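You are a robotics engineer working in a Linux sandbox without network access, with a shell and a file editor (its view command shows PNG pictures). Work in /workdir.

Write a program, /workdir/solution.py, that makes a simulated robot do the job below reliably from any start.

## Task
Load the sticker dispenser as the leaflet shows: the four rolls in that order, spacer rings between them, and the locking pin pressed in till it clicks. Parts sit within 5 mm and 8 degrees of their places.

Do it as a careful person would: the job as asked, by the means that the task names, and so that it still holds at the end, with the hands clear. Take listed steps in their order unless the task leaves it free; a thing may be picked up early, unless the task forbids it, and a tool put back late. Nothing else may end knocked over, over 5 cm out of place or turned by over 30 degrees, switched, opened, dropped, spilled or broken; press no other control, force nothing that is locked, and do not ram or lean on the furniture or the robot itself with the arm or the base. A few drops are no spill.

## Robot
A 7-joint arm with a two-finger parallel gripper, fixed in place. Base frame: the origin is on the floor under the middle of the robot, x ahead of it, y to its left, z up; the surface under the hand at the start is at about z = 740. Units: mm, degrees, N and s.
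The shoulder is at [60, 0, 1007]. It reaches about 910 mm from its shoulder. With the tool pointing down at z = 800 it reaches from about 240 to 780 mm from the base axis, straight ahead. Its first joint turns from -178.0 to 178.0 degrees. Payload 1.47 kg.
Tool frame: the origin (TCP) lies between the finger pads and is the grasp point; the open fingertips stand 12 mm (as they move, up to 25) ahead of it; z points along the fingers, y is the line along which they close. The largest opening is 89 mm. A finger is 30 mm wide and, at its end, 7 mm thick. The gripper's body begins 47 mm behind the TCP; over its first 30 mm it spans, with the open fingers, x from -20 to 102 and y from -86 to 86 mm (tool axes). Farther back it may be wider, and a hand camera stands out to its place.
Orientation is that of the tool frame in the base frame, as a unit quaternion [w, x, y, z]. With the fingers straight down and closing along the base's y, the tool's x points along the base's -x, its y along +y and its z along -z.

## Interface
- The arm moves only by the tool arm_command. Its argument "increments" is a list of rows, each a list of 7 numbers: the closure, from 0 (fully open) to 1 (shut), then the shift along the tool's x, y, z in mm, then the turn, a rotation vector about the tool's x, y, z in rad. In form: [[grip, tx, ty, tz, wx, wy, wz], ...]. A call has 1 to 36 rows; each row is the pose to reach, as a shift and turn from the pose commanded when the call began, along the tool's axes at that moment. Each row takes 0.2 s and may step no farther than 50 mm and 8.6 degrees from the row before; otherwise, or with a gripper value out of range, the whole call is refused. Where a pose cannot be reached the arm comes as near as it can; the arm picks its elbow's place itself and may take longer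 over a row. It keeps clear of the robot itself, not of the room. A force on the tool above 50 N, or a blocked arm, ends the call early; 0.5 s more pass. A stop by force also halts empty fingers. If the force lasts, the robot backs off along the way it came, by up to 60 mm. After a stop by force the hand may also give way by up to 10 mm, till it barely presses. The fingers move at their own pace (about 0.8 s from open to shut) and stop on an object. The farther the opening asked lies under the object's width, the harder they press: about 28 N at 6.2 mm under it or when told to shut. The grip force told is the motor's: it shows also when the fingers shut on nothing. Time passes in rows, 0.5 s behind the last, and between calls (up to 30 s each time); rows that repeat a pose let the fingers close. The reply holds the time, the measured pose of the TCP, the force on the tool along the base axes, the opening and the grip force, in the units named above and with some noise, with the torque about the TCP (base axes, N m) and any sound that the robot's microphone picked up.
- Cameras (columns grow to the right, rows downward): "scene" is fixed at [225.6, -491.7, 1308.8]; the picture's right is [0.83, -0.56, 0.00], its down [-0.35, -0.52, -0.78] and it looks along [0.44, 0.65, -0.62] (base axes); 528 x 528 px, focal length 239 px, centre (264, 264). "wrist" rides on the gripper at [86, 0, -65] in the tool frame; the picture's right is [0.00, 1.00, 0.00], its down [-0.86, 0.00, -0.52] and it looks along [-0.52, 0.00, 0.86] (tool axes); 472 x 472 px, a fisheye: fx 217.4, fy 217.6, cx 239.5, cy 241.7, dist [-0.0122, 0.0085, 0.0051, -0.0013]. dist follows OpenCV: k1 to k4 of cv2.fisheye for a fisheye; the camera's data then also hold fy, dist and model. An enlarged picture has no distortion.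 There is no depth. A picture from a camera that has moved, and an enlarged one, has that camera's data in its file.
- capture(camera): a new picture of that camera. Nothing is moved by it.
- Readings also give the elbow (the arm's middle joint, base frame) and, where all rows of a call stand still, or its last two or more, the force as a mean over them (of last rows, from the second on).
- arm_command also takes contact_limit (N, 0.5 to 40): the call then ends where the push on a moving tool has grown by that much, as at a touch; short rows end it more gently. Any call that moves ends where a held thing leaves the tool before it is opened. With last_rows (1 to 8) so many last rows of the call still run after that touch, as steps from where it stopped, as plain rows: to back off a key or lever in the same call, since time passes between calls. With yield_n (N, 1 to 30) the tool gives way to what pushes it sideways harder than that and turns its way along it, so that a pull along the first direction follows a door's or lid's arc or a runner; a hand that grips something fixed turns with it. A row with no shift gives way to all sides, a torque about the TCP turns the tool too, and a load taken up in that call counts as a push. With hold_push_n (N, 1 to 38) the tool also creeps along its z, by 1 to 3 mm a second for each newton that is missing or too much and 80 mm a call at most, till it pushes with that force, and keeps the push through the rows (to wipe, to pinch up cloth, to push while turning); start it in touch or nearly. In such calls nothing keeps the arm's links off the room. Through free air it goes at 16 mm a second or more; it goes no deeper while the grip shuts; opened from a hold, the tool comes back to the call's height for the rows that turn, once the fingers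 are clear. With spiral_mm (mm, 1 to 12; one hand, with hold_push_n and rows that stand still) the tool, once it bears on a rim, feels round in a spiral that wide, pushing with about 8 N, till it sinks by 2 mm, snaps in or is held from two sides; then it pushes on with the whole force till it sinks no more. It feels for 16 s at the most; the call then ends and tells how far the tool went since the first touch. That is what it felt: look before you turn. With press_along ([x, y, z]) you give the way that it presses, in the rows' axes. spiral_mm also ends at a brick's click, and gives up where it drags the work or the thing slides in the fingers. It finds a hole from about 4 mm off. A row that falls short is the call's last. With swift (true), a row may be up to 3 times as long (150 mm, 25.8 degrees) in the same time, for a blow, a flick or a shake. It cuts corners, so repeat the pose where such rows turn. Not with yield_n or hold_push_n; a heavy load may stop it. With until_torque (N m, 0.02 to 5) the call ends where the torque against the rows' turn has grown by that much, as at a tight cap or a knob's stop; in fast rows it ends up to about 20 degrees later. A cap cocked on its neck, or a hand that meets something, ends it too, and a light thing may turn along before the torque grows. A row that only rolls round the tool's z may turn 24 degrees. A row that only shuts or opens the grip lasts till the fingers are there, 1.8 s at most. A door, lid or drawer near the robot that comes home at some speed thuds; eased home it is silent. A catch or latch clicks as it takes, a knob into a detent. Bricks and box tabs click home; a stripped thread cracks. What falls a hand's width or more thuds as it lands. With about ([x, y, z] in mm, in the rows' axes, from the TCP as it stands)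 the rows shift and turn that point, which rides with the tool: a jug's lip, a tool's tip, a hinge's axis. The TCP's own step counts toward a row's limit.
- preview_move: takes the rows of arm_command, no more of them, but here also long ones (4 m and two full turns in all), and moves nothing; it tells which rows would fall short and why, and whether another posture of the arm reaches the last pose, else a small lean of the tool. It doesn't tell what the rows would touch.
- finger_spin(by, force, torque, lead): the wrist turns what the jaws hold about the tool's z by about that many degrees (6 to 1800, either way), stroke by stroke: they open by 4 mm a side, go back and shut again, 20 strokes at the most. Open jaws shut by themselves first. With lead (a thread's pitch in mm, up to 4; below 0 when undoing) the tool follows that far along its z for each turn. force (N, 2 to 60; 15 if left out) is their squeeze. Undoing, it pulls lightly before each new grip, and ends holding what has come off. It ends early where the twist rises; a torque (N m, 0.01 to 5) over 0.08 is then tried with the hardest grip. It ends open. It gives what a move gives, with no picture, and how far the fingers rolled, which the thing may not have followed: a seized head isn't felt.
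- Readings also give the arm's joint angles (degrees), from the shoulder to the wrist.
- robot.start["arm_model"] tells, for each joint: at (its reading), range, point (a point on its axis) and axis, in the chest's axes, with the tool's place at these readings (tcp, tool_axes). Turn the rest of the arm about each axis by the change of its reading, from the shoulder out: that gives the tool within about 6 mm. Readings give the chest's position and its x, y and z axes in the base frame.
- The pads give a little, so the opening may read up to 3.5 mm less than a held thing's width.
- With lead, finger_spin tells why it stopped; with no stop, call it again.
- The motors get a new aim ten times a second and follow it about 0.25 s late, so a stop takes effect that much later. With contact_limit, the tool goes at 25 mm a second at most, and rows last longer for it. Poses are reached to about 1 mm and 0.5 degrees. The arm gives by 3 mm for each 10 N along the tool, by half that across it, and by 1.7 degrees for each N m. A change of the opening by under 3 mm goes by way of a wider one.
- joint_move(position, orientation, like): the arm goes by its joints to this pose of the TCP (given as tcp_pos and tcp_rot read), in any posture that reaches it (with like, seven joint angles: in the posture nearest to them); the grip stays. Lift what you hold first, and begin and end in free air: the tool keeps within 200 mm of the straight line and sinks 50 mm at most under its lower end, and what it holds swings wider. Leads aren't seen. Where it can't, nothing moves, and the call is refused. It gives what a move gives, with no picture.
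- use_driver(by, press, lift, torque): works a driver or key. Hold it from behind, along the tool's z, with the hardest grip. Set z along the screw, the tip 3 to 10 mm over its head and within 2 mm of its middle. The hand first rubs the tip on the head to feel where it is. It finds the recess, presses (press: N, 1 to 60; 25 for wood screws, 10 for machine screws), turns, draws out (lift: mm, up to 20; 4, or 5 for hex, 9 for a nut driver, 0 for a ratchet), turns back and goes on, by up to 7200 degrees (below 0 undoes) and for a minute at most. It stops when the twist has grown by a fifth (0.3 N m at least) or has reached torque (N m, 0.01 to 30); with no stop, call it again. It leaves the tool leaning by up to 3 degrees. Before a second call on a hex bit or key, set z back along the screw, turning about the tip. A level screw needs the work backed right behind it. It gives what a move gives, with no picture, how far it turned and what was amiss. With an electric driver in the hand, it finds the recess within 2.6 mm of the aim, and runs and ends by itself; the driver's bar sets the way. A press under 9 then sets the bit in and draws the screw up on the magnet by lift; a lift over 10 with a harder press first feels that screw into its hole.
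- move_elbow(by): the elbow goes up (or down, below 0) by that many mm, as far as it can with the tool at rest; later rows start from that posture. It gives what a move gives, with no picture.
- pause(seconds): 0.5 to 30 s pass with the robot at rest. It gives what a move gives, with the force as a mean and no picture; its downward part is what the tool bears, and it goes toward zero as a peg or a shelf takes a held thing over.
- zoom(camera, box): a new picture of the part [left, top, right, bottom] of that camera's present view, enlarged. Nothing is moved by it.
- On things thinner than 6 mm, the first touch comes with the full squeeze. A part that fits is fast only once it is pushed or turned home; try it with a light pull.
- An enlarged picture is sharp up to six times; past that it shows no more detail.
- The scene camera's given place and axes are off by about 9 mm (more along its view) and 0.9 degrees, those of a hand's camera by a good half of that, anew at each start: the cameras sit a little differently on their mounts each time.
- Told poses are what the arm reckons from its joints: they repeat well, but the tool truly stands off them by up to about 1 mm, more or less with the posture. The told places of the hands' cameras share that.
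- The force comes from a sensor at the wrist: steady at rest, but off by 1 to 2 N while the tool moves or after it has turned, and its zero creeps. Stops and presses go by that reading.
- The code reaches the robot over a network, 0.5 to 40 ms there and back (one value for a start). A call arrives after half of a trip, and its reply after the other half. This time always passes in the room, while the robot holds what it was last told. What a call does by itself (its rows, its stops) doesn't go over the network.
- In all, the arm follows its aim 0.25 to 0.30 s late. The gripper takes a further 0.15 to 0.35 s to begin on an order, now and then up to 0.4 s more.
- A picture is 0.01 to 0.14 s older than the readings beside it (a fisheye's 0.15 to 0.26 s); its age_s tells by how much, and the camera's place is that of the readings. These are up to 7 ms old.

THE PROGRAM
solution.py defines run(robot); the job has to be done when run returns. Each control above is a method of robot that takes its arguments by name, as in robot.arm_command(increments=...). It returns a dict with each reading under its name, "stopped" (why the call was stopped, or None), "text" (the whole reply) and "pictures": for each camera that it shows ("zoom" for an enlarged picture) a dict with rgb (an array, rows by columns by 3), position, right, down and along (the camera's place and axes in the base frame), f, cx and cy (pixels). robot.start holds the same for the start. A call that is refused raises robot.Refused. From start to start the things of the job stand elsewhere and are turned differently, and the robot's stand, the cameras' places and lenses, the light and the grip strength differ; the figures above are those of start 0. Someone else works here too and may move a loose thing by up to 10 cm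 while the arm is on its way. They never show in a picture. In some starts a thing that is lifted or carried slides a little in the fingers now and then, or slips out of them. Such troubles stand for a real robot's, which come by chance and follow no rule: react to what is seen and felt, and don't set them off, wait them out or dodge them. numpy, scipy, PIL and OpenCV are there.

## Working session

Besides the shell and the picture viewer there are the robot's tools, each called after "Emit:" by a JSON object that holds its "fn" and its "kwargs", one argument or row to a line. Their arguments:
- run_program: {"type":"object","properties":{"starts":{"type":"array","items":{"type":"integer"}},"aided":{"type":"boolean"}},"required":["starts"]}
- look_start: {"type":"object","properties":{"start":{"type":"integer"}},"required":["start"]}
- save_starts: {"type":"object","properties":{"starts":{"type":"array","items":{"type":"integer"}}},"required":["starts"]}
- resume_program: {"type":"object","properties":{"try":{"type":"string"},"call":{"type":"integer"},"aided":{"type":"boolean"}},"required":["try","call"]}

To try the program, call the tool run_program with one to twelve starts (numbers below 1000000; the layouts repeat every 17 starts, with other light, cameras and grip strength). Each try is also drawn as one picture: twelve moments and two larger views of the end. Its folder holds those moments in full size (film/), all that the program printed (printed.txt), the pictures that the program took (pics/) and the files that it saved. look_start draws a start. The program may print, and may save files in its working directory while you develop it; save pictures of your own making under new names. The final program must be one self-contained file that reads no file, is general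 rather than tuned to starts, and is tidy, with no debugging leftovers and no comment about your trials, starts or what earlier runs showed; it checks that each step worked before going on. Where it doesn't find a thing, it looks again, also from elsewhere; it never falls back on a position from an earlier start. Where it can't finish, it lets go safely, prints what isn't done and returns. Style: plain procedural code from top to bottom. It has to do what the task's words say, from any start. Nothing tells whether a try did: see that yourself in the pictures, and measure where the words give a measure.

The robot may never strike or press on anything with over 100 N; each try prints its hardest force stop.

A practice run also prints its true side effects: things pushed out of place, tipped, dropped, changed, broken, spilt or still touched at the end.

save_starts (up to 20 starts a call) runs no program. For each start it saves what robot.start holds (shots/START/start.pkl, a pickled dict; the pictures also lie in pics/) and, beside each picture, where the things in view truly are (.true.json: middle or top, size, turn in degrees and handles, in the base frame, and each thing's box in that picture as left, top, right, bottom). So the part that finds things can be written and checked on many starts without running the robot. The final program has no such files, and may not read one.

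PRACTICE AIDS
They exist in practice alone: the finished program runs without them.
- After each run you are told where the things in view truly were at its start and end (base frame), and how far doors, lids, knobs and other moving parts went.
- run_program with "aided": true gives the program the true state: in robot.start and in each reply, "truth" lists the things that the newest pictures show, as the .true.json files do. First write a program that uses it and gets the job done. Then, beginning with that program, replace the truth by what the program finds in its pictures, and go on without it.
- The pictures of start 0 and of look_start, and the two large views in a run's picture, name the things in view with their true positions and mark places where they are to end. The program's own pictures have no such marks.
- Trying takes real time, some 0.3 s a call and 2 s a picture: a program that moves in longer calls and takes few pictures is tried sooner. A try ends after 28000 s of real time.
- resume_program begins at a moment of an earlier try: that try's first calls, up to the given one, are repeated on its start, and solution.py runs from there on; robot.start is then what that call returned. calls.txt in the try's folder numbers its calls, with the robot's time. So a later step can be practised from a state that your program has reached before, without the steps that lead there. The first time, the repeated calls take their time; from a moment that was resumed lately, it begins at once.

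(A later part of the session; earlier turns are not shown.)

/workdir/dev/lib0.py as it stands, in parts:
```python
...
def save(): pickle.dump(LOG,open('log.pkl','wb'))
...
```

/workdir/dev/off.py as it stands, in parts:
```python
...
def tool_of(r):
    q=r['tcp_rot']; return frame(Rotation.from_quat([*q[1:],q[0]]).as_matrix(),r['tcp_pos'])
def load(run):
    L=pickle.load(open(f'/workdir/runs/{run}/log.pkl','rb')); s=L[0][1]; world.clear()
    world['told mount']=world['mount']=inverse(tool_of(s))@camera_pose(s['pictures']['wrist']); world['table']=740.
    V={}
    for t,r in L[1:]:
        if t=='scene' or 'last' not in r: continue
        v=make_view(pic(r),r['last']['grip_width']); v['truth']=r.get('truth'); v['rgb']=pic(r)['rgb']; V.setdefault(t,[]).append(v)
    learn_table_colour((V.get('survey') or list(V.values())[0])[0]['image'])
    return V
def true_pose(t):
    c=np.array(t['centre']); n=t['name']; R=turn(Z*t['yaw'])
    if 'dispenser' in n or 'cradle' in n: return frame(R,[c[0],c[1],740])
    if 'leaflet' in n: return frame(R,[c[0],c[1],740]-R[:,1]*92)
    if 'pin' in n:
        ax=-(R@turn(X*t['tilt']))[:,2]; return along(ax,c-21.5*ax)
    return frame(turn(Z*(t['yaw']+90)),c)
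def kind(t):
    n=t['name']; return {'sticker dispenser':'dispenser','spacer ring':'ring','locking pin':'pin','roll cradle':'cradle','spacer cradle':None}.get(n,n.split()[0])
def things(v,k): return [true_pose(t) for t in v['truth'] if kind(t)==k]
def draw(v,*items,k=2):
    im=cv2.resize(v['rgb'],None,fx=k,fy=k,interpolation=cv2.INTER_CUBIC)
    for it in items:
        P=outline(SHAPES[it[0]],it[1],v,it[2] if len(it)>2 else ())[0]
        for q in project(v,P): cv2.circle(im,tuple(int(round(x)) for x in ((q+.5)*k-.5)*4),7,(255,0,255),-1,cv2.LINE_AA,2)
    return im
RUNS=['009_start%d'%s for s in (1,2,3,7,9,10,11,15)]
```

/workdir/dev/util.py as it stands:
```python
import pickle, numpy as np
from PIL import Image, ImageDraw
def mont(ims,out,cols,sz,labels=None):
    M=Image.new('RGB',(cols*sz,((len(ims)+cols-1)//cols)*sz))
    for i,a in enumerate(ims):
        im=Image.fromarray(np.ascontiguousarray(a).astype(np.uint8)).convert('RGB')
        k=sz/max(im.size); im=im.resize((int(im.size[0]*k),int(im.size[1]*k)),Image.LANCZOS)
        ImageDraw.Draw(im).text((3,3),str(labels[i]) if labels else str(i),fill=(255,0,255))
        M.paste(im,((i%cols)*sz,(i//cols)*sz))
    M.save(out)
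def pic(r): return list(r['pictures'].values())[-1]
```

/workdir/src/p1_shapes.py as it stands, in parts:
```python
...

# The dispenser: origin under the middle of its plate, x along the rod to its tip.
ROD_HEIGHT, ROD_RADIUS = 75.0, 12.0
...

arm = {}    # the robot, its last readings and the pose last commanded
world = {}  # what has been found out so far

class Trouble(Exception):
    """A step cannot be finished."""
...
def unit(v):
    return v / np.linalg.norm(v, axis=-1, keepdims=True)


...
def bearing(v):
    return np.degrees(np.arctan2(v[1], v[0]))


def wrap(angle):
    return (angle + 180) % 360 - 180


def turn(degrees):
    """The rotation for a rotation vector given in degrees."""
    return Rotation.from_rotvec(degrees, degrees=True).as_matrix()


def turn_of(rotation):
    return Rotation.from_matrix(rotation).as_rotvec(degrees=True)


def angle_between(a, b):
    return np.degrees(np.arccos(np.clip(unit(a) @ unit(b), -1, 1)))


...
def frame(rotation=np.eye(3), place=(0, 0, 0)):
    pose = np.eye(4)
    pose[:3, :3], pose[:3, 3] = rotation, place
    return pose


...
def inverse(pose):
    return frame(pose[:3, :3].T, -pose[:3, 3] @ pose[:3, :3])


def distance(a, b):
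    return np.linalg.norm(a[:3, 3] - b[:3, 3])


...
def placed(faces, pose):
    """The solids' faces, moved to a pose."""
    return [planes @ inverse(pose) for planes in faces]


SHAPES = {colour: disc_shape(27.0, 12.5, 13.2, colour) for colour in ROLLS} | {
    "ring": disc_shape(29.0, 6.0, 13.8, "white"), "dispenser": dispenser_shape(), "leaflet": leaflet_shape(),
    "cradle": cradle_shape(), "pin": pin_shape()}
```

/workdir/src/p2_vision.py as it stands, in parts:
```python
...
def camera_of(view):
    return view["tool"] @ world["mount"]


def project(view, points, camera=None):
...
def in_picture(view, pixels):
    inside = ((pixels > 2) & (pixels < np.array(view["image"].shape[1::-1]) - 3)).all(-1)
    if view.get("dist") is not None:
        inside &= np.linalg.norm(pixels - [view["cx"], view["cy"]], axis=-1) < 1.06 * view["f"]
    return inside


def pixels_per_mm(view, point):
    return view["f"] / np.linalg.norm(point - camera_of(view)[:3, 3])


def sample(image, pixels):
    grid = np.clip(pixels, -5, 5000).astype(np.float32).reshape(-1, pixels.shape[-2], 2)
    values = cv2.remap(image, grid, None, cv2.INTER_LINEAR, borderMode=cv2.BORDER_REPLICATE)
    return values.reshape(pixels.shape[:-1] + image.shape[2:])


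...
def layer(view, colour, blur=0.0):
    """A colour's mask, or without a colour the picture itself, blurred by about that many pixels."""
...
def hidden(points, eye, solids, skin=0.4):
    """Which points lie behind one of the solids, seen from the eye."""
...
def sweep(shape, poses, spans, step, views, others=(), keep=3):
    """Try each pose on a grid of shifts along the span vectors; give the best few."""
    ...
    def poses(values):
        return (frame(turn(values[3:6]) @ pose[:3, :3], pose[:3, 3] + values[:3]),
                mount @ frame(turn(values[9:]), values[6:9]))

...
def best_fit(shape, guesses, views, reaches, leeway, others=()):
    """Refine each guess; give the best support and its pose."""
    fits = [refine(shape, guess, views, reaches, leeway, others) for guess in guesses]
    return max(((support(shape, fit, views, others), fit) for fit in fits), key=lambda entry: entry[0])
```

View /tmp/m.png

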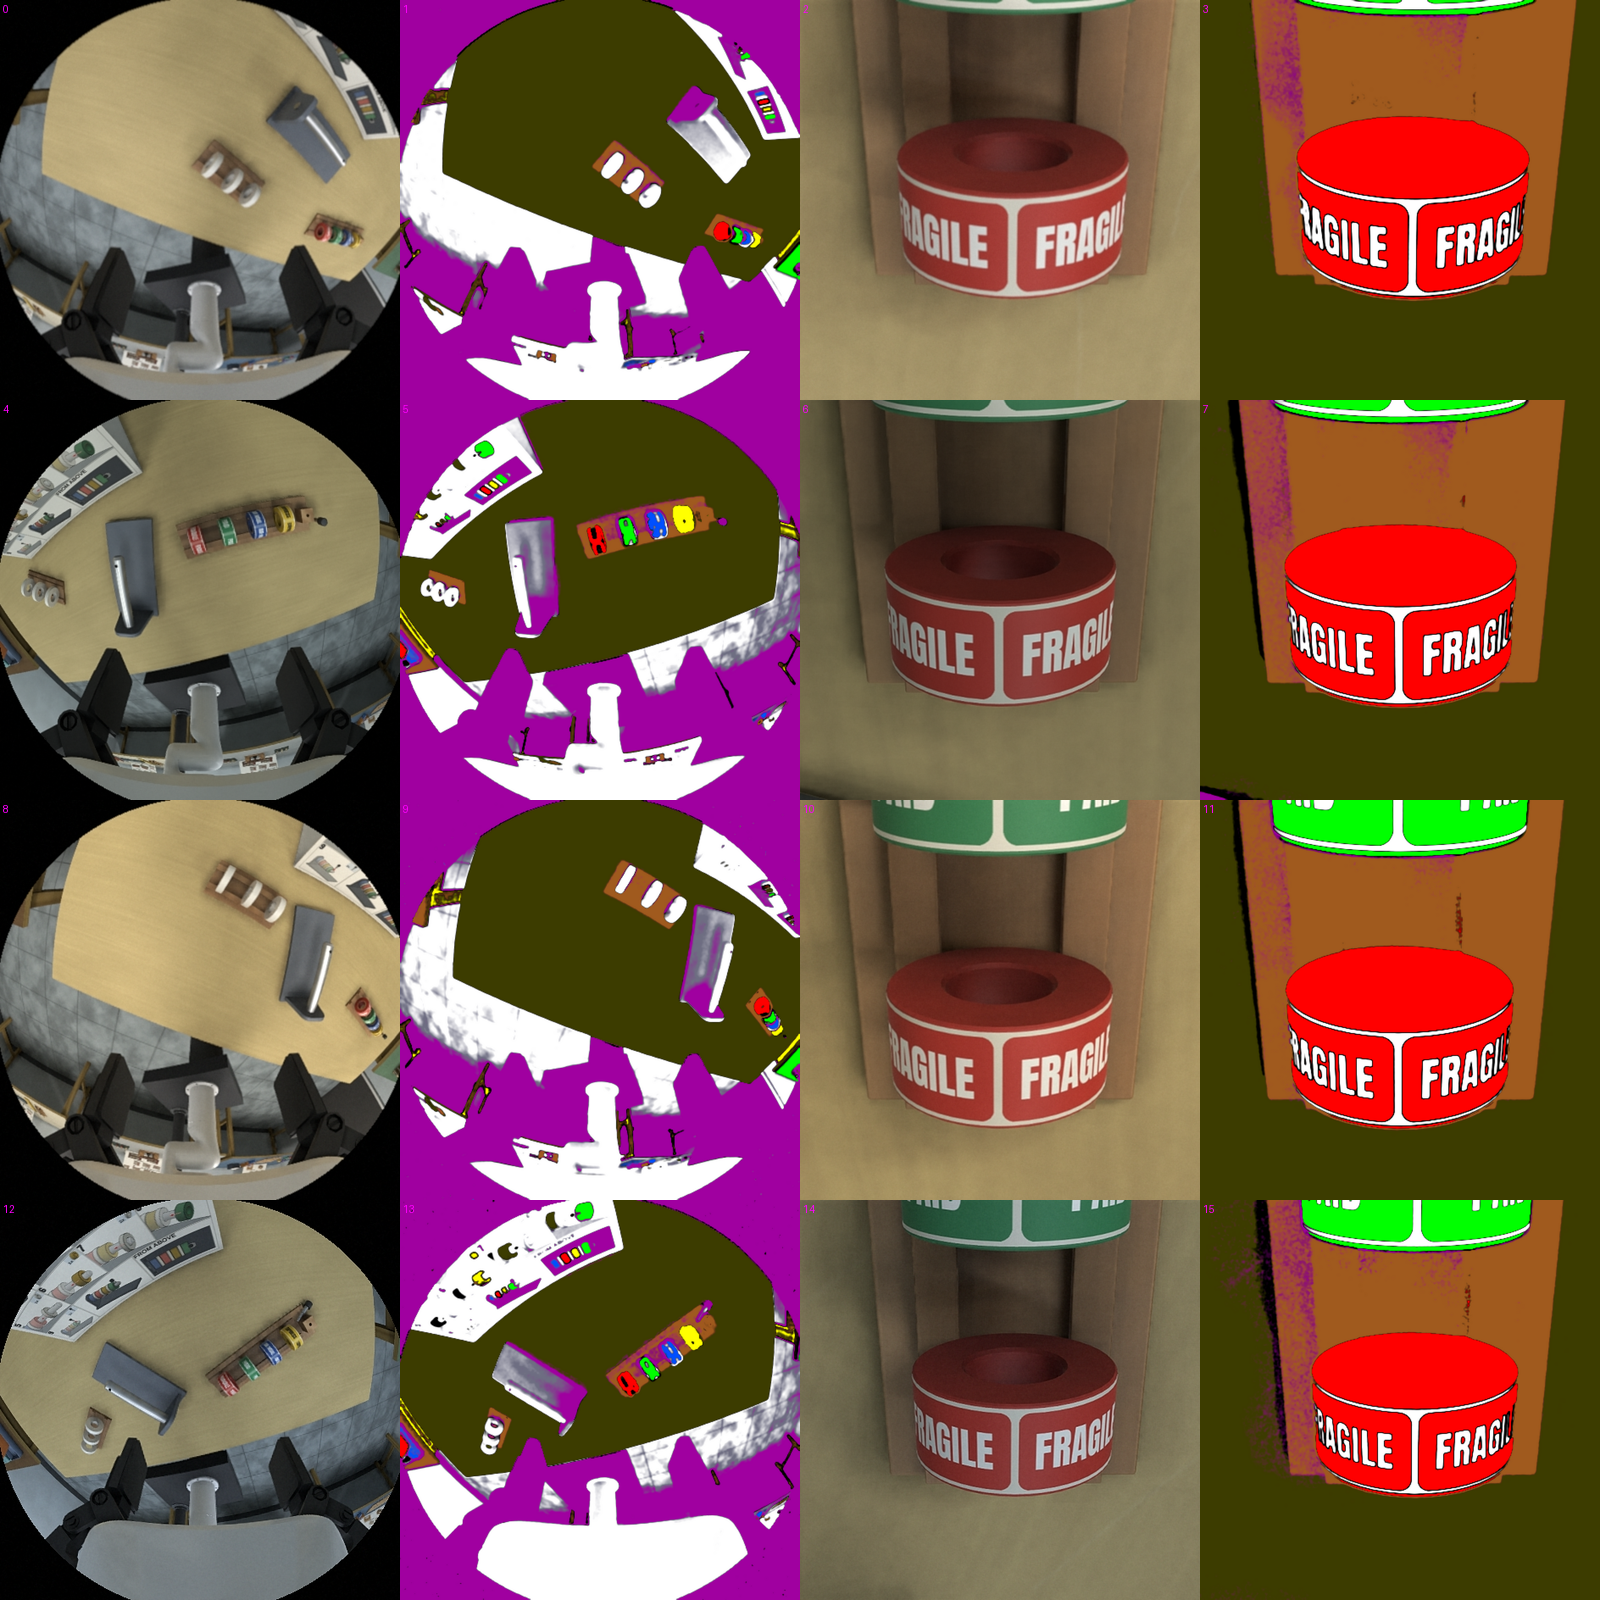

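```bash
cd /workdir; cat > src/p3_search.py <<'E'
# ---------------------------------------------------------------- searching the table

def solids_of(*names):
    """The solids of those things whose places are known, as they stand in the room."""
    return [solid for name in names if name in world["places"]
            for solid in placed(SHAPES[name.split()[0]]["faces"], world["places"][name])]


def plan(views, colour, height, others=()):
    """A colour's mask as a map of the places at a height over the table, each from its nearest views."""
    points = GRID + Z * (world["table"] + height)
    total, weights = 0, 1e-6
    for view in views:
        pixels, eye = project(view, points), camera_of(view)[:3, 3]
        seen = in_picture(view, pixels) & (np.linalg.norm(points - eye, axis=-1) < 900)
        seen[seen] = ~hidden(points[seen], eye, view["hand"] + list(others), -2)
        weight = seen * (400 / np.linalg.norm(points - eye, axis=-1)) ** 8
        total, weights = total + weight * sample(layer(view, colour), pixels), weights + weight
    return (total / weights).astype(np.float32)


def map_table(views):
    """Mark the table top on the map: the hull of the largest patch of its colour."""
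    patch = cv2.morphologyEx((plan(views, "table", 0) > 0.5).astype(np.uint8), cv2.MORPH_OPEN, np.ones((5, 5)))
    border = max(cv2.findContours(patch, cv2.RETR_EXTERNAL, cv2.CHAIN_APPROX_SIMPLE)[0], key=cv2.contourArea)
    world["table top"] = cv2.fillConvexPoly(np.zeros_like(patch), cv2.convexHull(border), 1)


def peaks(chart, size, count):
    """The places of the map's highest bumps of about that size."""
    chart, places = cv2.GaussianBlur(chart, (0, 0), size / 2 / GRID_STEP), []
    while len(places) < count and chart.max() > 0.08:
        places.append(GRID[np.unravel_index(chart.argmax(), chart.shape)] + Z * world["table"])
        chart[np.linalg.norm(GRID[..., :2] - places[-1][:2], axis=-1) < 1.5 * size] = 0
    return places


def nearest_views(views, place, count):
    showing = [view for view in views if in_picture(view, project(view, place))]
    return sorted(showing or views, key=lambda view: -pixels_per_mm(view, place))[:count]


def settle_upright(name, guesses, views, span, others=()):
    """Close in on a thing that stands on the table, from rough guesses; give its support and pose."""
    shape = SHAPES[name]
    rough = sweep(shape, guesses, [span * X, span * Y], span / 5, views, others)
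    turned = [pose @ frame(turn(Z * angle)) for _, pose in rough for angle in (-6, -3, 0, 3, 6)]
    fine = sweep(shape, turned, [span / 4 * X, span / 4 * Y], 3, views, others)
    return best_fit(shape, [pose for _, pose in fine], views, (8, 5, 3, 2), (10, 10, 3, 0, 0, 5), others)


def search_leaflet(views):
    """The leaflet is the large white thing that stands on the table and faces the robot."""
    rim = cv2.dilate(world["table top"], np.ones((17, 17)))
    fits = []
    for seed in peaks(plan(views, "white", 20) * rim * (np.linalg.norm(GRID, axis=-1) > 550), 100, 2):
        guesses = [frame(turn(Z * (bearing(seed) - 90 + angle)), seed) for angle in range(-50, 51, 10)]
        near = nearest_views(views, seed, 2)
        rough = sweep(SHAPES["leaflet"], guesses, [210 * X, 210 * Y], 18, near)
        fits.append(settle_upright("leaflet", [pose for _, pose in rough], near, 40))
    return max(fits, key=lambda fit: fit[0], default=(0, None))


def search_dispenser(views):
    others, fits = solids_of("leaflet"), []
    for seed in peaks(plan(views, "grey", 25, others) * world["table top"], 80, 2):
        guesses = [frame(turn(Z * angle), seed) for angle in range(0, 360, 15)]
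        fits.append(settle_upright("dispenser", guesses, nearest_views(views, seed, 2), 45, others))
    return max(fits, key=lambda fit: fit[0], default=(0, None))
E
python3 - <<'E'
s=open('/workdir/src/p1_shapes.py').read()
s=s.replace('''
arm = {} ''','''# The places on which the table is mapped.
GRID_STEP = 5.0
GRID = np.stack(np.meshgrid(np.arange(-300, 1100, GRID_STEP), np.arange(-1000, 1000, GRID_STEP), [0.0]), -1)[:, :, 0]

arm = {} ''')
open('/workdir/src/p1_shapes.py','w').write(s)
s=open('/workdir/dev/off.py').read()
s=s.replace("world['table']=740.","world['table']=740.; world['places']={}")
open('/workdir/dev/off.py','w').write(s)
E
cat > /tmp/a.py <<'E'
exec(open('/workdir/dev/off.py').read())
def err(p,t): 
    d=inverse(t)@p; return np.r_[d[:3,3],turn_of(d[:3,:3])].round(1)
ims=[]
for run in RUNS:
    V=load(run); S=V['survey']; t0=time.time(); map_table(S); t1=time.time()
    tr=lambda k:[x for v in S for x in things(v,k)][0]
    sc,p=search_leaflet(S); t2=time.time(); world['places']['leaflet']=p
    sd,d=search_dispenser(S); t3=time.time()
    print(run,'leaf %.2f'%sc,err(p,tr('leaflet')),'disp %.2f'%sd,err(d,tr('dispenser')),'%.1f %.1f %.1f'%(t1-t0,t2-t1,t3-t2))
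    ims.append(draw(nearest_views(S,d[:3,3],1)[0],('leaflet',p),('dispenser',d)))
mont(ims,'/tmp/m.png',4,480)
E
python3 /tmp/a.py
```

```text
Traceback (most recent call last):
  File "/tmp/a.py", line 10, in <module>
    print(run,'leaf %.2f'%sc,err(p,tr('leaflet')),'disp %.2f'%sd,err(d,tr('dispenser')),'%.1f %.1f %.1f'%(t1-t0,t2-t1,t3-t2))
                                   ~~^^^^^^^^^^^
  File "/tmp/a.py", line 7, in <lambda>
    tr=lambda k:[x for v in S for x in things(v,k)][0]
                ~~~~~~~~~~~~~~~~~~~~~~~~~~~~~~~~~~~^^^
IndexError: list index out of range
```

View /tmp/m.png

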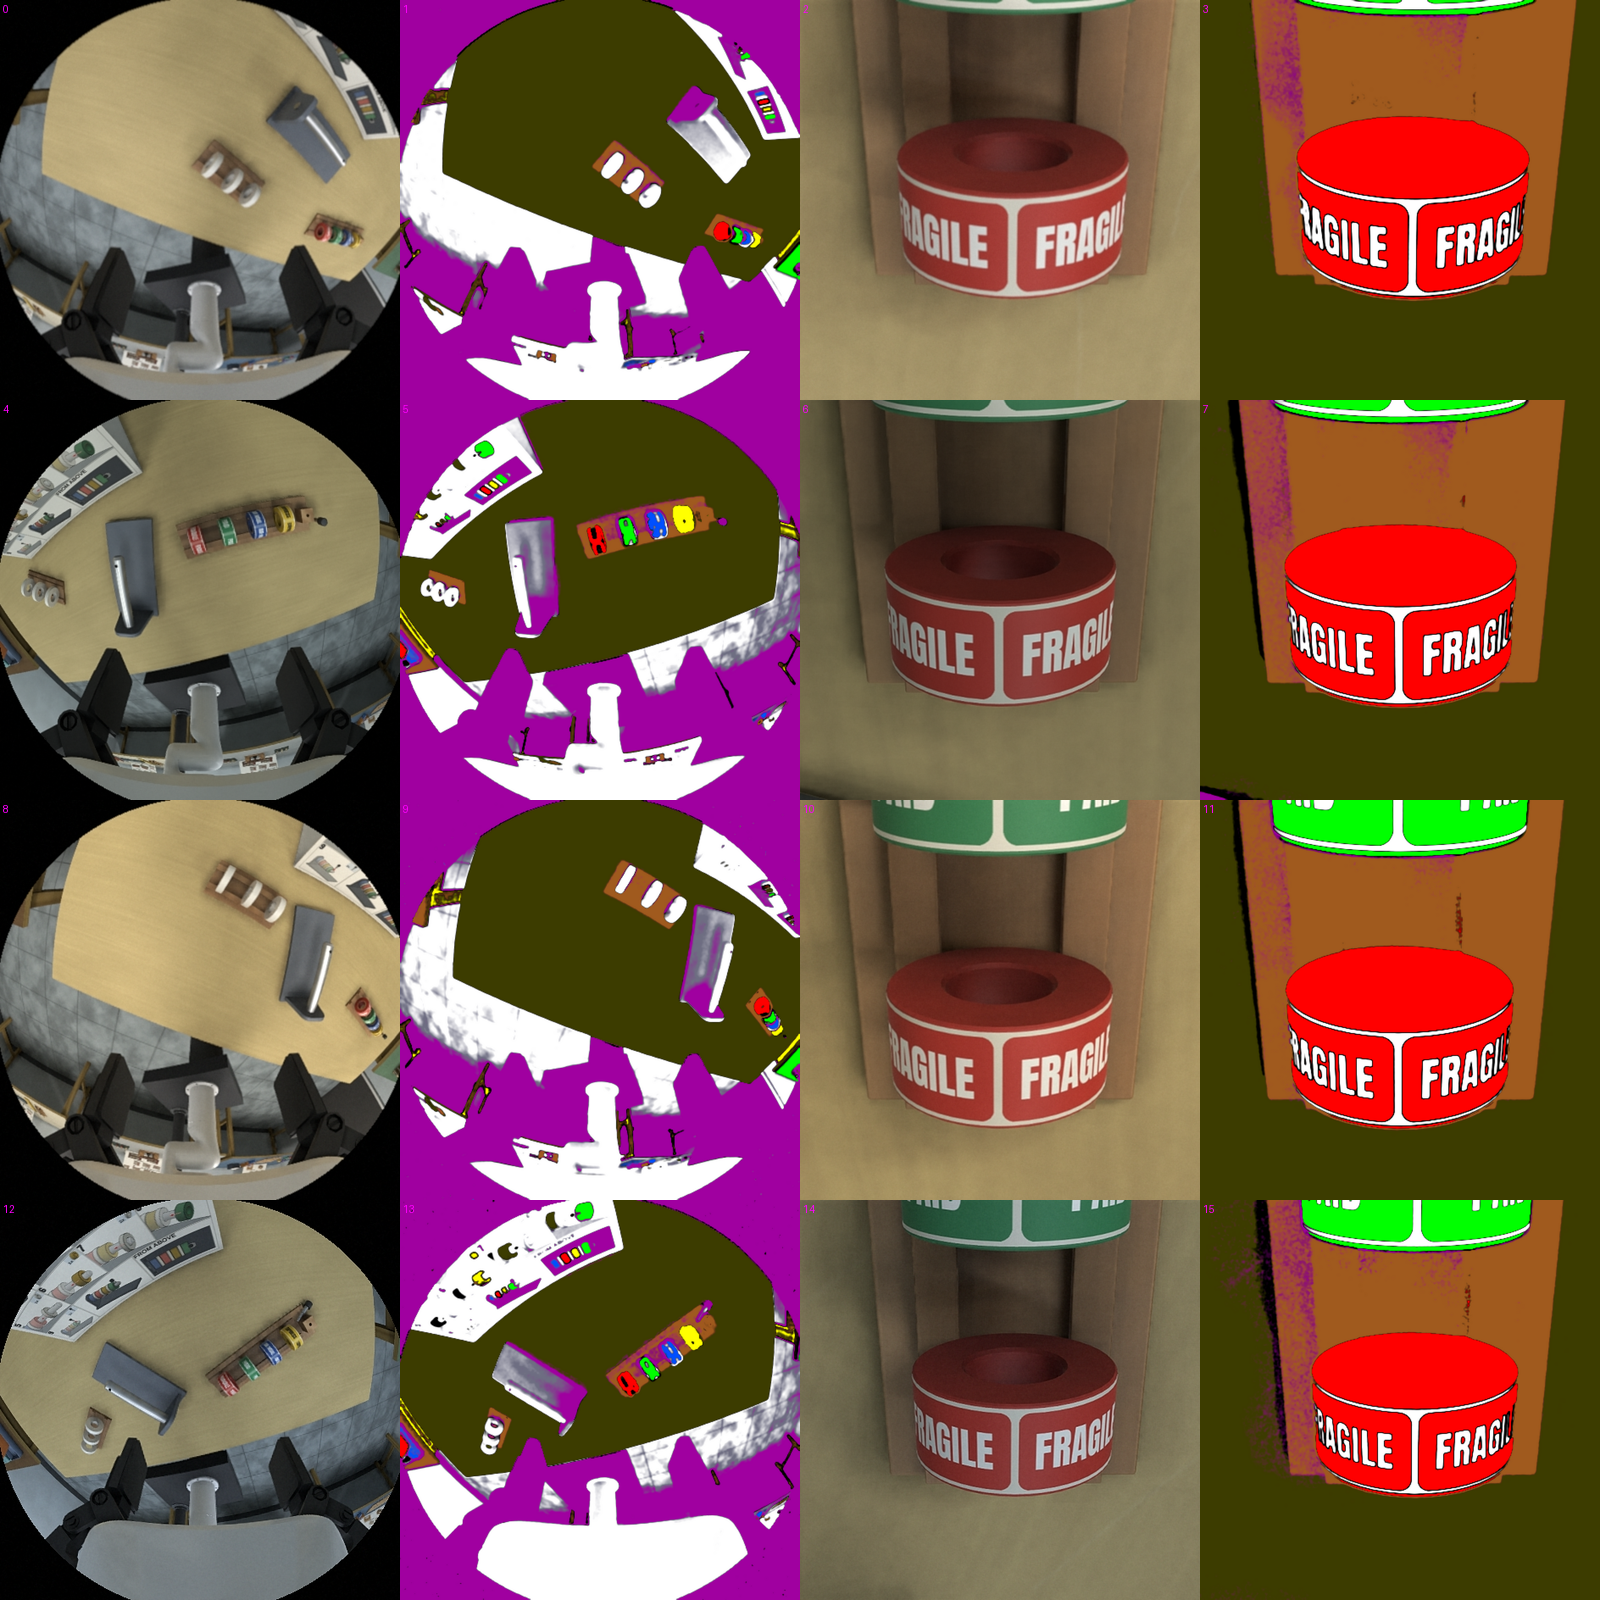

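```bash
cd /workdir; cat >> dev/off.py <<'E'
import json,glob
def start_truth(run):
    n=int(run.split('start')[1])%17
    T=json.load(open(glob.glob(f'/workdir/shots/{n}/pics/*scene.true.json')[0]))
    T=T if isinstance(T,list) else T['things']
    return T
def err(p,t): 
    if p is None: return None
    d=inverse(t)@p; return np.r_[d[:3,3],turn_of(d[:3,:3])].round(1)
def tr(run,k): return [true_pose(t) for t in start_truth(run) if kind(t)==k]
E
ls shots/1 shots/1/pics; head -c 400 shots/1/pics/*scene.true.json
cat > /tmp/a.py <<'E'
exec(open('/workdir/dev/off.py').read())
ims=[]
for run in RUNS:
    V=load(run); S=V['survey']; t0=time.time(); map_table(S); t1=time.time()
    sc,p=search_leaflet(S); t2=time.time(); world['places']['leaflet']=p
    sd,d=search_dispenser(S); t3=time.time()
    print(run,'leaf %.2f'%sc,err(p,tr(run,'leaflet')[0]),'disp %.2f'%sd,err(d,tr(run,'dispenser')[0]),'%.1f %.1f %.1f'%(t1-t0,t2-t1,t3-t2))
    ims.append(draw(nearest_views(S,d[:3,3],1)[0],('leaflet',p),('dispenser',d)))
mont(ims,'/tmp/m.png',4,400)
E
python3 /tmp/a.py
```

```text
shots/1:
pics
start.pkl

shots/1/pics:
000_scene.json
000_scene.png
000_scene.true.json
000_wrist.json
000_wrist.png
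000_wrist.true.json
{"time_s": 0.0, "things": [{"name": "sticker dispenser", "centre": [502.0, -436.0, 794.0], "size": [240.0, 110.0, 109.0], "yaw": -146.0, "tilt": 0, "foot_top_z": [740.0, 849.0], "box": [342, 221, 392, 303]}, {"name": "blue sticker roll", "centre": [153.0, -535.0, 775.0], "size": [54.0, 54.0, 25.0], "yaw": 144.0, "tilt": 90, "foot_top_z": [748.0, 802.0], "box": [297, 348, 317, 358]}, {"name": "spacTraceback (most recent call last):
  File "/tmp/a.py", line 7, in <module>
    print(run,'leaf %.2f'%sc,err(p,tr(run,'leaflet')[0]),'disp %.2f'%sd,err(d,tr(run,'dispenser')[0]),'%.1f %.1f %.1f'%(t1-t0,t2-t1,t3-t2))
                                   ~~~~~~~~~~~~~~~~~^^^
IndexError: list index out of range
```

```bash
cd /workdir; python3 - <<'E'
exec(open('/workdir/dev/off.py').read())
for n in range(17):
    for c in ('scene','wrist'):
        T=json.load(open(f'/workdir/shots/{n}/pics/000_{c}.true.json'))['things']
        if c=='scene' and n<2: print([t['name'] for t in T])
        print(n,c,[(t['name'],t['centre'],t['yaw']) for t in T if 'leaf' in t['name'] or 'cradle' in t['name']])
E
grep -il leaflet runs/009_start1/*.txt; grep -i leaflet runs/009_start1/printed.txt | head
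```

```text
['sticker dispenser', 'blue sticker roll', 'spacer ring', 'red sticker roll', 'spacer ring', 'yellow sticker roll', 'spacer ring', 'green sticker roll', 'locking pin']
0 scene []
0 wrist []
['sticker dispenser', 'blue sticker roll', 'spacer ring', 'red sticker roll', 'spacer ring', 'yellow sticker roll', 'spacer ring', 'green sticker roll', 'locking pin', 'spacer cradle']
1 scene [('spacer cradle', [475.0, -213.0, 747.0], -149.0)]
1 wrist [('spacer cradle', [475.0, -213.0, 747.0], -149.0)]
2 scene [('spacer cradle', [417.0, 338.0, 747.0], -89.0)]
2 wrist [('spacer cradle', [417.0, 338.0, 747.0], -89.0)]
3 scene []
3 wrist []
4 scene [('spacer cradle', [568.0, 396.0, 747.0], -93.0)]
4 wrist [('spacer cradle', [568.0, 396.0, 747.0], -93.0)]
5 scene [('roll cradle', [341.0, -558.0, 759.0], -116.0)]
5 wrist [('roll cradle', [341.0, -558.0, 759.0], -116.0)]
6 scene []
6 wrist []
7 scene [('roll cradle', [535.0, -175.0, 759.0], -72.0)]
7 wrist [('roll cradle', [535.0, -175.0, 759.0], -72.0)]
8 scene [('spacer cradle', [600.0, 430.0, 747.0], -116.0)]
8 wrist [('spacer cradle', [600.0, 430.0, 747.0], -116.0)]
9 scene []
9 wrist []
10 scene [('roll cradle', [227.0, -600.0, 759.0], -147.0)]
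10 wrist [('roll cradle', [227.0, -600.0, 759.0], -147.0)]
11 scene [('spacer cradle', [442.0, 239.0, 747.0], -54.0)]
11 wrist [('spacer cradle', [442.0, 239.0, 747.0], -54.0)]
12 scene [('roll cradle', [349.0, -620.0, 759.0], -154.0)]
12 wrist [('roll cradle', [349.0, -620.0, 759.0], -154.0)]
13 scene [('spacer cradle', [498.0, 356.0, 747.0], -105.0)]
13 wrist [('spacer cradle', [498.0, 356.0, 747.0], -105.0)]
14 scene []
14 wrist []
15 scene [('spacer cradle', [581.0, 368.0, 747.0], -124.0)]
15 wrist [('spacer cradle', [581.0, 368.0, 747.0], -124.0)]
16 scene [('spacer cradle', [672.0, -160.0, 747.0], -152.0)]
16 wrist [('spacer cradle', [672.0, -160.0, 747.0], -152.0)]
```

```bash
cd /workdir; cat > /tmp/a.py <<'E'
exec(open('/workdir/dev/off.py').read())
ims=[]
for run in RUNS:
    V=load(run); S=V['survey']; t0=time.time(); map_table(S); t1=time.time()
    sc,p=search_leaflet(S); t2=time.time(); world['places']['leaflet']=p
    sd,d=search_dispenser(S); t3=time.time()
    print(run,'leaf %.2f'%sc,p[:3,3],round(bearing(p[:3,0])),'disp %.2f'%sd,err(d,tr(run,'dispenser')[0]),'%.1f %.1f %.1f'%(t1-t0,t2-t1,t3-t2))
    ims.append(draw(nearest_views(S,d[:3,3],1)[0],('leaflet',p),('dispenser',d))[:600])
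mont(ims,'/tmp/m.png',4,400)
from PIL import Image
a=np.array(Image.open('/tmp/m.png')); Image.fromarray(np.vstack([a[:256],a[400:656]])).save('/tmp/m.png')
E
python3 /tmp/a.py
```

```text
009_start1 leaf 0.39 [-264.53 -753.84  741.65] 133 disp 0.59 [ 22.9 202.2   1.    0.    0.  174.1] 0.4 1.6 1.2
009_start2 leaf 0.83 [765.41 161.86 743.32] -94 disp 0.78 [ 0.6 -2.3  4.7  0.   0.  -0.2] 0.3 1.2 1.0
009_start3 leaf 0.74 [765.76  86.04 747.34] -89 disp 0.62 [4.6 1.2 4.1 0.  0.  0.6] 0.4 1.1 1.2
009_start7 leaf 0.43 [337.47 373.81 740.96] -90 disp 0.50 [-0.4  4.5  3.3  0.   0.   0.7] 0.3 1.3 1.0
009_start9 leaf 0.60 [ 576.75 -601.18  738.27] -123 disp 0.51 [ 2.2  2.4  6.7  0.   0.  -0.3] 0.3 1.1 1.2
009_start10 leaf 0.68 [ 469.97 -603.25  742.84] -141 disp 0.70 [ 7.6  0.5  1.3  0.   0.  -0.5] 0.3 1.2 1.2
009_start11 leaf 0.81 [731.67 -89.49 742.33] -83 disp 0.73 [ -0.5   0.2 -11.    0.    0.    0.3] 0.3 1.1 1.2
009_start15 leaf 0.44 [341.46 754.34 739.55] 3 disp 0.71 [7.  0.2 0.5 0.  0.  1.1] 0.3 1.3 1.0
```

View /tmp/m.png

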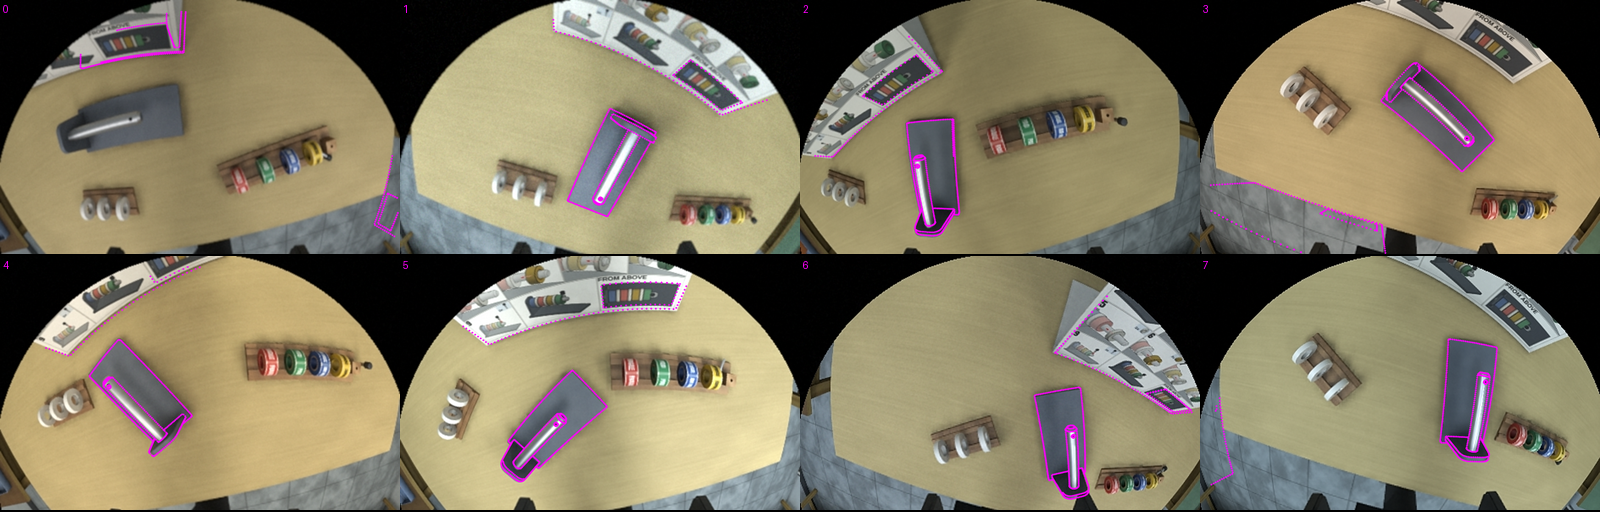

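```bash
cd /workdir; python3 - <<'E'
import pickle
for n in (0,5):
    s=pickle.load(open(f'shots/{n}/start.pkl','rb'))
    print(s.keys()); print(s['arm_model'])
E
grep -h -i -A3 preview runs/*/printed.txt | head -20
```

```text
dict_keys(['stopped', 'text', 'time', 'tcp_pos', 'tcp_rot', 'wrist_force', 'ft_torque', 'grip_width', 'grip_force', 'joint angles', 'elbow', 'chest position', 'chest axes', 'pictures', 'arm_model'])
{'at': [56.81, -2.93, 0.38, 96.09, 0.11, 86.8, -122.69], 'range': [[-175.0, 175.0], [-116.0, 118.0], [-175.0, 175.0], [-3.0, 181.0], [-175.0, 175.0], [-95.0, 178.0], [-175.0, 175.0]], 'point': [[60.0, 0.0, 0.0], [60.0, 0.0, 0.0], [51.8, -12.6, 292.6], [80.2, 31.5, 295.3], [267.8, 322.5, 353.8], [267.8, 322.5, 353.8], [308.9, 386.5, 256.9]], 'axis': [[0.0, 0.0, 1.0], [-0.8368, 0.5474, 0.0], [-0.028, -0.0428, 0.9987], [-0.8404, 0.5419, -0.0003], [0.5411, 0.8392, -0.0551], [-0.8404, 0.542, 0.0015], [-0.0009, 0.0014, -1.0]], 'slides': [False, False, False, False, False, False, False], 'tcp': [308.8, 386.7, 107.1], 'tool_axes': [[-1.0, 0.0022, 0.0009], [0.0022, 1.0, 0.0014], [-0.0009, 0.0014, -1.0]]}
dict_keys(['stopped', 'text', 'time', 'tcp_pos', 'tcp_rot', 'wrist_force', 'ft_torque', 'grip_width', 'grip_force', 'joint angles', 'elbow', 'chest position', 'chest axes', 'pictures', 'arm_model'])
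{'at': [-77.2, 3.98, -0.6, 91.57, 0.0, 84.46, 102.14], 'range': [[-175.0, 175.0], [-116.0, 118.0], [-175.0, 175.0], [-3.0, 181.0], [-175.0, 175.0], [-95.0, 178.0], [-175.0, 175.0]], 'point': [[60.0, 0.0, 0.0], [60.0, 0.0, 0.0], [64.5, -19.8, 292.3], [75.6, -71.0, 288.7], [149.3, -411.5, 332.7], [149.3, -411.5, 332.7], [165.3, -485.8, 235.7]], 'axis': [[0.0, 0.0, 1.0], [0.9751, 0.2216, 0.0], [0.0154, -0.0676, 0.9976], [0.9774, 0.2115, -0.0007], [0.2104, -0.9728, -0.0966], [0.9774, 0.2115, -0.0006], [-0.0006, -0.0001, -1.0]], 'slides': [False, False, False, False, False, False, False], 'tcp': [165.2, -485.8, 85.9], 'tool_axes': [[-1.0, -0.0012, 0.0006], [-0.0012, 1.0, -0.0001], [-0.0006, -0.0001, -1.0]]}
```

```bash
cd /workdir; df -h . | tail -1; du -sh runs; ls runs/009_start1/pics | head -12; cat runs/009_start1/pics/$(ls runs/009_start1/pics | grep zoom.json | head -1); echo; head -12 runs/009_start1/calls.txt | cut -c1-200; python3 - <<'E'
import pickle,numpy as np
L=pickle.load(open('runs/009_start1/log.pkl','rb'))
for t,r in L[5:9]: print(t,r.keys(),{k:(v.shape if hasattr(v,'shape') else v) for k,v in list(r['pictures'].values())[-1].items()}); 
print(L[8][1]['last']['text'])
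E
```

```text
/dev/vda        252G  2.0G   80G   3% /
561M	runs
000_scene.json
000_scene.png
000_wrist.json
000_wrist.png
002_wrist.json
002_wrist.png
005_wrist.json
005_wrist.png
007_wrist.json
007_wrist.png
008_scene.json
008_scene.png
{"position": [495.1, -427.3, 1070.1], "right": [-0.704, -0.7102, -0.0011], "down": [-0.7061, 0.6998, 0.1084], "along": [-0.0761, 0.0771, -0.9941], "f": 442.6, "cx": 235.8, "cy": 321.5, "age_s": 0.176}
1 3.5 s joint_move
2 3.5 s capture
3 5.0 s joint_move
4 5.0 s capture
5 6.7 s joint_move
6 6.7 s capture
7 6.7 s capture
8 8.5 s joint_move
9 8.5 s capture
10 8.6 s zoom
11 11.2 s joint_move
12 11.2 s capture
calf dict_keys(['stopped', 'text', 'taken', 'truth', 'pictures', 'pose', 'last']) {'position': (3,), 'right': (3,), 'down': (3,), 'along': (3,), 'f': 217.4, 'cx': 239.5, 'cy': 241.7, 'fy': 217.6, 'dist': (4,), 'model': 'fisheye', 'age_s': 0.189, 'rgb': (472, 472, 3)}
cal dict_keys(['stopped', 'text', '2.04 times; it has an f, cx and cy of its own', 'truth', 'pictures', 'pose', 'last']) {'position': (3,), 'right': (3,), 'down': (3,), 'along': (3,), 'f': 442.6, 'cx': 235.8, 'cy': 321.5, 'age_s': 0.176, 'rgb': (472, 472, 3)}
calf dict_keys(['stopped', 'text', 'taken', 'truth', 'pictures', 'pose', 'last']) {'position': (3,), 'right': (3,), 'down': (3,), 'along': (3,), 'f': 217.4, 'cx': 239.5, 'cy': 241.7, 'fy': 217.6, 'dist': (4,), 'model': 'fisheye', 'age_s': 0.164, 'rgb': (472, 472, 3)}
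cal dict_keys(['stopped', 'text', '1.67 times; it has an f, cx and cy of its own', 'truth', 'pictures', 'pose', 'last']) {'position': (3,), 'right': (3,), 'down': (3,), 'along': (3,), 'f': 362.7, 'cx': 170.3, 'cy': 316.9, 'age_s': 0.184, 'rgb': (472, 472, 3)}
time: 11.2
tcp_pos: [485.6, -405.9, 944.6]
tcp_rot: [0.0, 0.885, 0.465, -0.001]
wrist_force: [0.3, -1.2, 0.4]
ft_torque: [-0.1, 0.19, 0.11]
grip_width: 88.8
grip_force: 0.0
joint angles: [-45.5, 23.9, 2.4, 89.0, -1.1, 67.2, -98.3]
elbow: [178.0, -118.0, 1254.0]
chest position: [0.0, 0.0, 1007.1]
chest axes: [[1.0, 0.0, 0.0], [0.0, 1.0, 0.0], [0.0, 0.0, 1.0]]
```

```bash
cd /workdir; cat > src/p4_motion.py <<'E'
# ---------------------------------------------------------------- moving

def note(reply):
    """Keep the readings of a reply, and the commanded pose in step with them."""
    w, x, y, z = reply["tcp_rot"]
    arm["tool"] = frame(Rotation.from_quat([x, y, z, w]).as_matrix(), reply["tcp_pos"])
    arm["opening"], arm["force"] = reply["grip_width"], np.array(reply["wrist_force"])
    arm["clicked"] = arm.get("clicked") or "snap" in str(reply.get("heard"))
    arm.setdefault("aim", arm["tool"])
    return reply


def between(a, b, share):
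    return frame(turn(share * turn_of(b[:3, :3] @ a[:3, :3].T)) @ a[:3, :3], a[:3, 3] + share * (b - a)[:3, 3])


def apart(a, b):
    """How far two poses are apart; a degree counts as 2 mm."""
    return max(distance(a, b), 2 * np.linalg.norm(turn_of(a[:3, :3].T @ b[:3, :3])))


def line(start, goal, step):
    count = max(1, int(np.ceil(max(distance(start, goal) / step, apart(start, goal) / max(step, 15)))))
    return [between(start, goal, (k + 1) / count) for k in range(count)]


def send(poses, opening=None, **options):
    """Run through the poses; give the reason if the arm stopped on its way."""
    if opening is not None:
        arm["grip"] = float(np.clip(1 - opening / FULL_OPENING, 0, 1))
    for first in range(0, len(poses), 36):
        start, chunk = arm["aim"], poses[first:first + 36]
        steps = [inverse(start) @ pose for pose in chunk]
        rows = [[arm["grip"], *step[:3, 3].tolist(), *np.radians(turn_of(step[:3, :3])).tolist()] for step in steps]
        reply = note(arm["robot"].arm_command(increments=rows, **options))
        arm["aim"] = chunk[-1]
        if reply["stopped"] or apart(arm["aim"], arm["tool"]) > 4 and first + 36 >= len(poses):
            way = [pose for a, b in zip([start] + chunk, chunk) for pose in line(a, b, 0.25)]
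            nearest = min(way, key=lambda pose: distance(pose, arm["tool"]))
            arm["aim"] = nearest if apart(nearest, arm["tool"]) < 2 else arm["tool"]
            return reply["stopped"] or "out of reach"
    return None


def rest(poses):
    """Run through the poses in free air and come to rest."""
    stopped = send(poses + poses[-1:] * 2)
    arm["aim"] = between(arm["aim"], arm["tool"], 0.3)
    if stopped:
        raise Trouble(f"a move ended early ({stopped})")


def move(goal, step=20):
    rest(line(arm["aim"], goal, step))


def feel(goal, limit, step=5.0):
    """Go straight to the goal, but end at a touch; tell whether the goal was reached."""
    return not send(line(arm["aim"], goal, step), contact_limit=limit)


def set_opening(opening):
    send([arm["aim"]], opening)


def posture(pose):
    """With the elbow up: the wrist's distance from the shoulder, and the angles of the last two joints."""
    ahead = pose[:3, 2]
    flange = forearm = pose[:3, 3] - WRIST_LENGTH * ahead - SHOULDER
    for _ in range(4):
        offset = unit(forearm - (forearm @ ahead) * ahead)
        wrist = flange - WRIST_OFFSET * offset
        stretch = np.linalg.norm(wrist)
        corner = (FOREARM ** 2 + stretch ** 2 - UPPER_ARM ** 2) / (2 * FOREARM * stretch)
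        forearm = turn(unit(np.cross(Z, wrist)) * (np.degrees(np.arccos(min(corner, 1))) + FOREARM_BEND)) @ wrist
    bend = angle_between(forearm, ahead) * np.sign(np.cross(forearm, ahead) @ np.cross(Z, wrist))
    return stretch, bend, np.degrees(np.arctan2(-offset @ pose[:3, 1], offset @ pose[:3, 0]))
E
python3 - <<'E'
s=open('/workdir/src/p1_shapes.py').read()
s=s.replace('''# The dispenser: origin''','''# The arm.
SHOULDER = np.array([60.0, 0.0, 1007.0])
UPPER_ARM, FOREARM, FOREARM_BEND, WRIST_OFFSET, WRIST_LENGTH = 297.7, 351.2, 12.75, 76.0, 247.0
FULL_OPENING = 88.8
# The dispenser: origin''')
open('/workdir/src/p1_shapes.py','w').write(s)
E
cat > /tmp/a.py <<'E'
exec(open('/workdir/dev/off.py').read())
seen=set()
for run in RUNS+['010_start0','006_start0']:
    L=pickle.load(open(f'/workdir/runs/{run}/log.pkl','rb'))
    for t,r in L[1::9]:
        if 'last' in r:
            r=r['last']; j=np.array(r['joint angles']); p=posture(tool_of(r))
            if abs(wrap(p[2]-j[6]))>3 or run[1]!='0' or abs(j[6])>160: print(run,t,np.round(p,0),j.round(0))
E
python3 /tmp/a.py; grep -h -o "stopped[^,]*" runs/007_start0/printed.txt | sort | uniq -c; grep -h -i "contact\|touch" runs/007_start0/*.txt | head -5 | cut -c1-250
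```

```text
009_start1 pref [527.  61.  42.] [-72.  25. -15.  95.   7.  61.  37.]
009_start2 pref [470.  56. -44.] [ 26.  15.  22. 110.  -7.  56. -39.]
009_start2 pref [490.  57.  44.] [-10.  18. -19. 105.   7.  58.  40.]
009_start3 threadf [ 513.   50. -161.] [ -18.   32.   16.   99.  -11.   51. -154.]
009_start3 threadf [ 512.   50. -161.] [ -17.   32.   16.   99.  -11.   51. -154.]
009_start9 cal [506.  63.  99.] [-34.  16. -15. 101.   5.  63.  96.]
009_start9 threadf [583.  60. 157.] [-30.  47. -19.  75.  16.  61. 149.]
009_start10 threadf [ 468.   46. -126.] [ -38.   25.  -17.  111.   10.   46. -133.]
009_start10 threadf [ 469.   46. -126.] [ -65.   24.   13.  111.   -7.   46. -121.]
009_start11 threadf [474.  46. 152.] [ 20.  25. -16. 110.   9.  47. 146.]
009_start11 threadf [471.  46. 152.] [ 20.  25. -15. 110.   9.  46. 146.]
010_start0 side [482.  89.  17.] [-40. -10.  20. 108. -20.  88.  14.]
010_start0 leaf [351.  10.  27.] [ 63. -20. -53. 135. -53.  18.  44.]
006_start0 grip [597.  71.   7.] [25. 40. 13. 69. -9. 72. 12.]
      2 stopped in row 13: the force on the tool changed by as much as was asked; the commanded pose now lies on the row's line
      2 stopped in row 16: the force on the tool changed by as much as was asked; the commanded pose now lies on the row's line
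      2 stopped in row 20: the force on the tool changed by as much as was asked; the commanded pose now lies on the row's line
      2 stopped in row 24: the force on the tool changed by as much as was asked; the commanded pose now lies on the row's line
      2 stopped in row 27: the force on the tool changed by as much as was asked; the commanded pose now lies on the row's line
      2 stopped in row 5: the force on the tool changed by as much as was asked; the commanded pose now lies on the row's line
```

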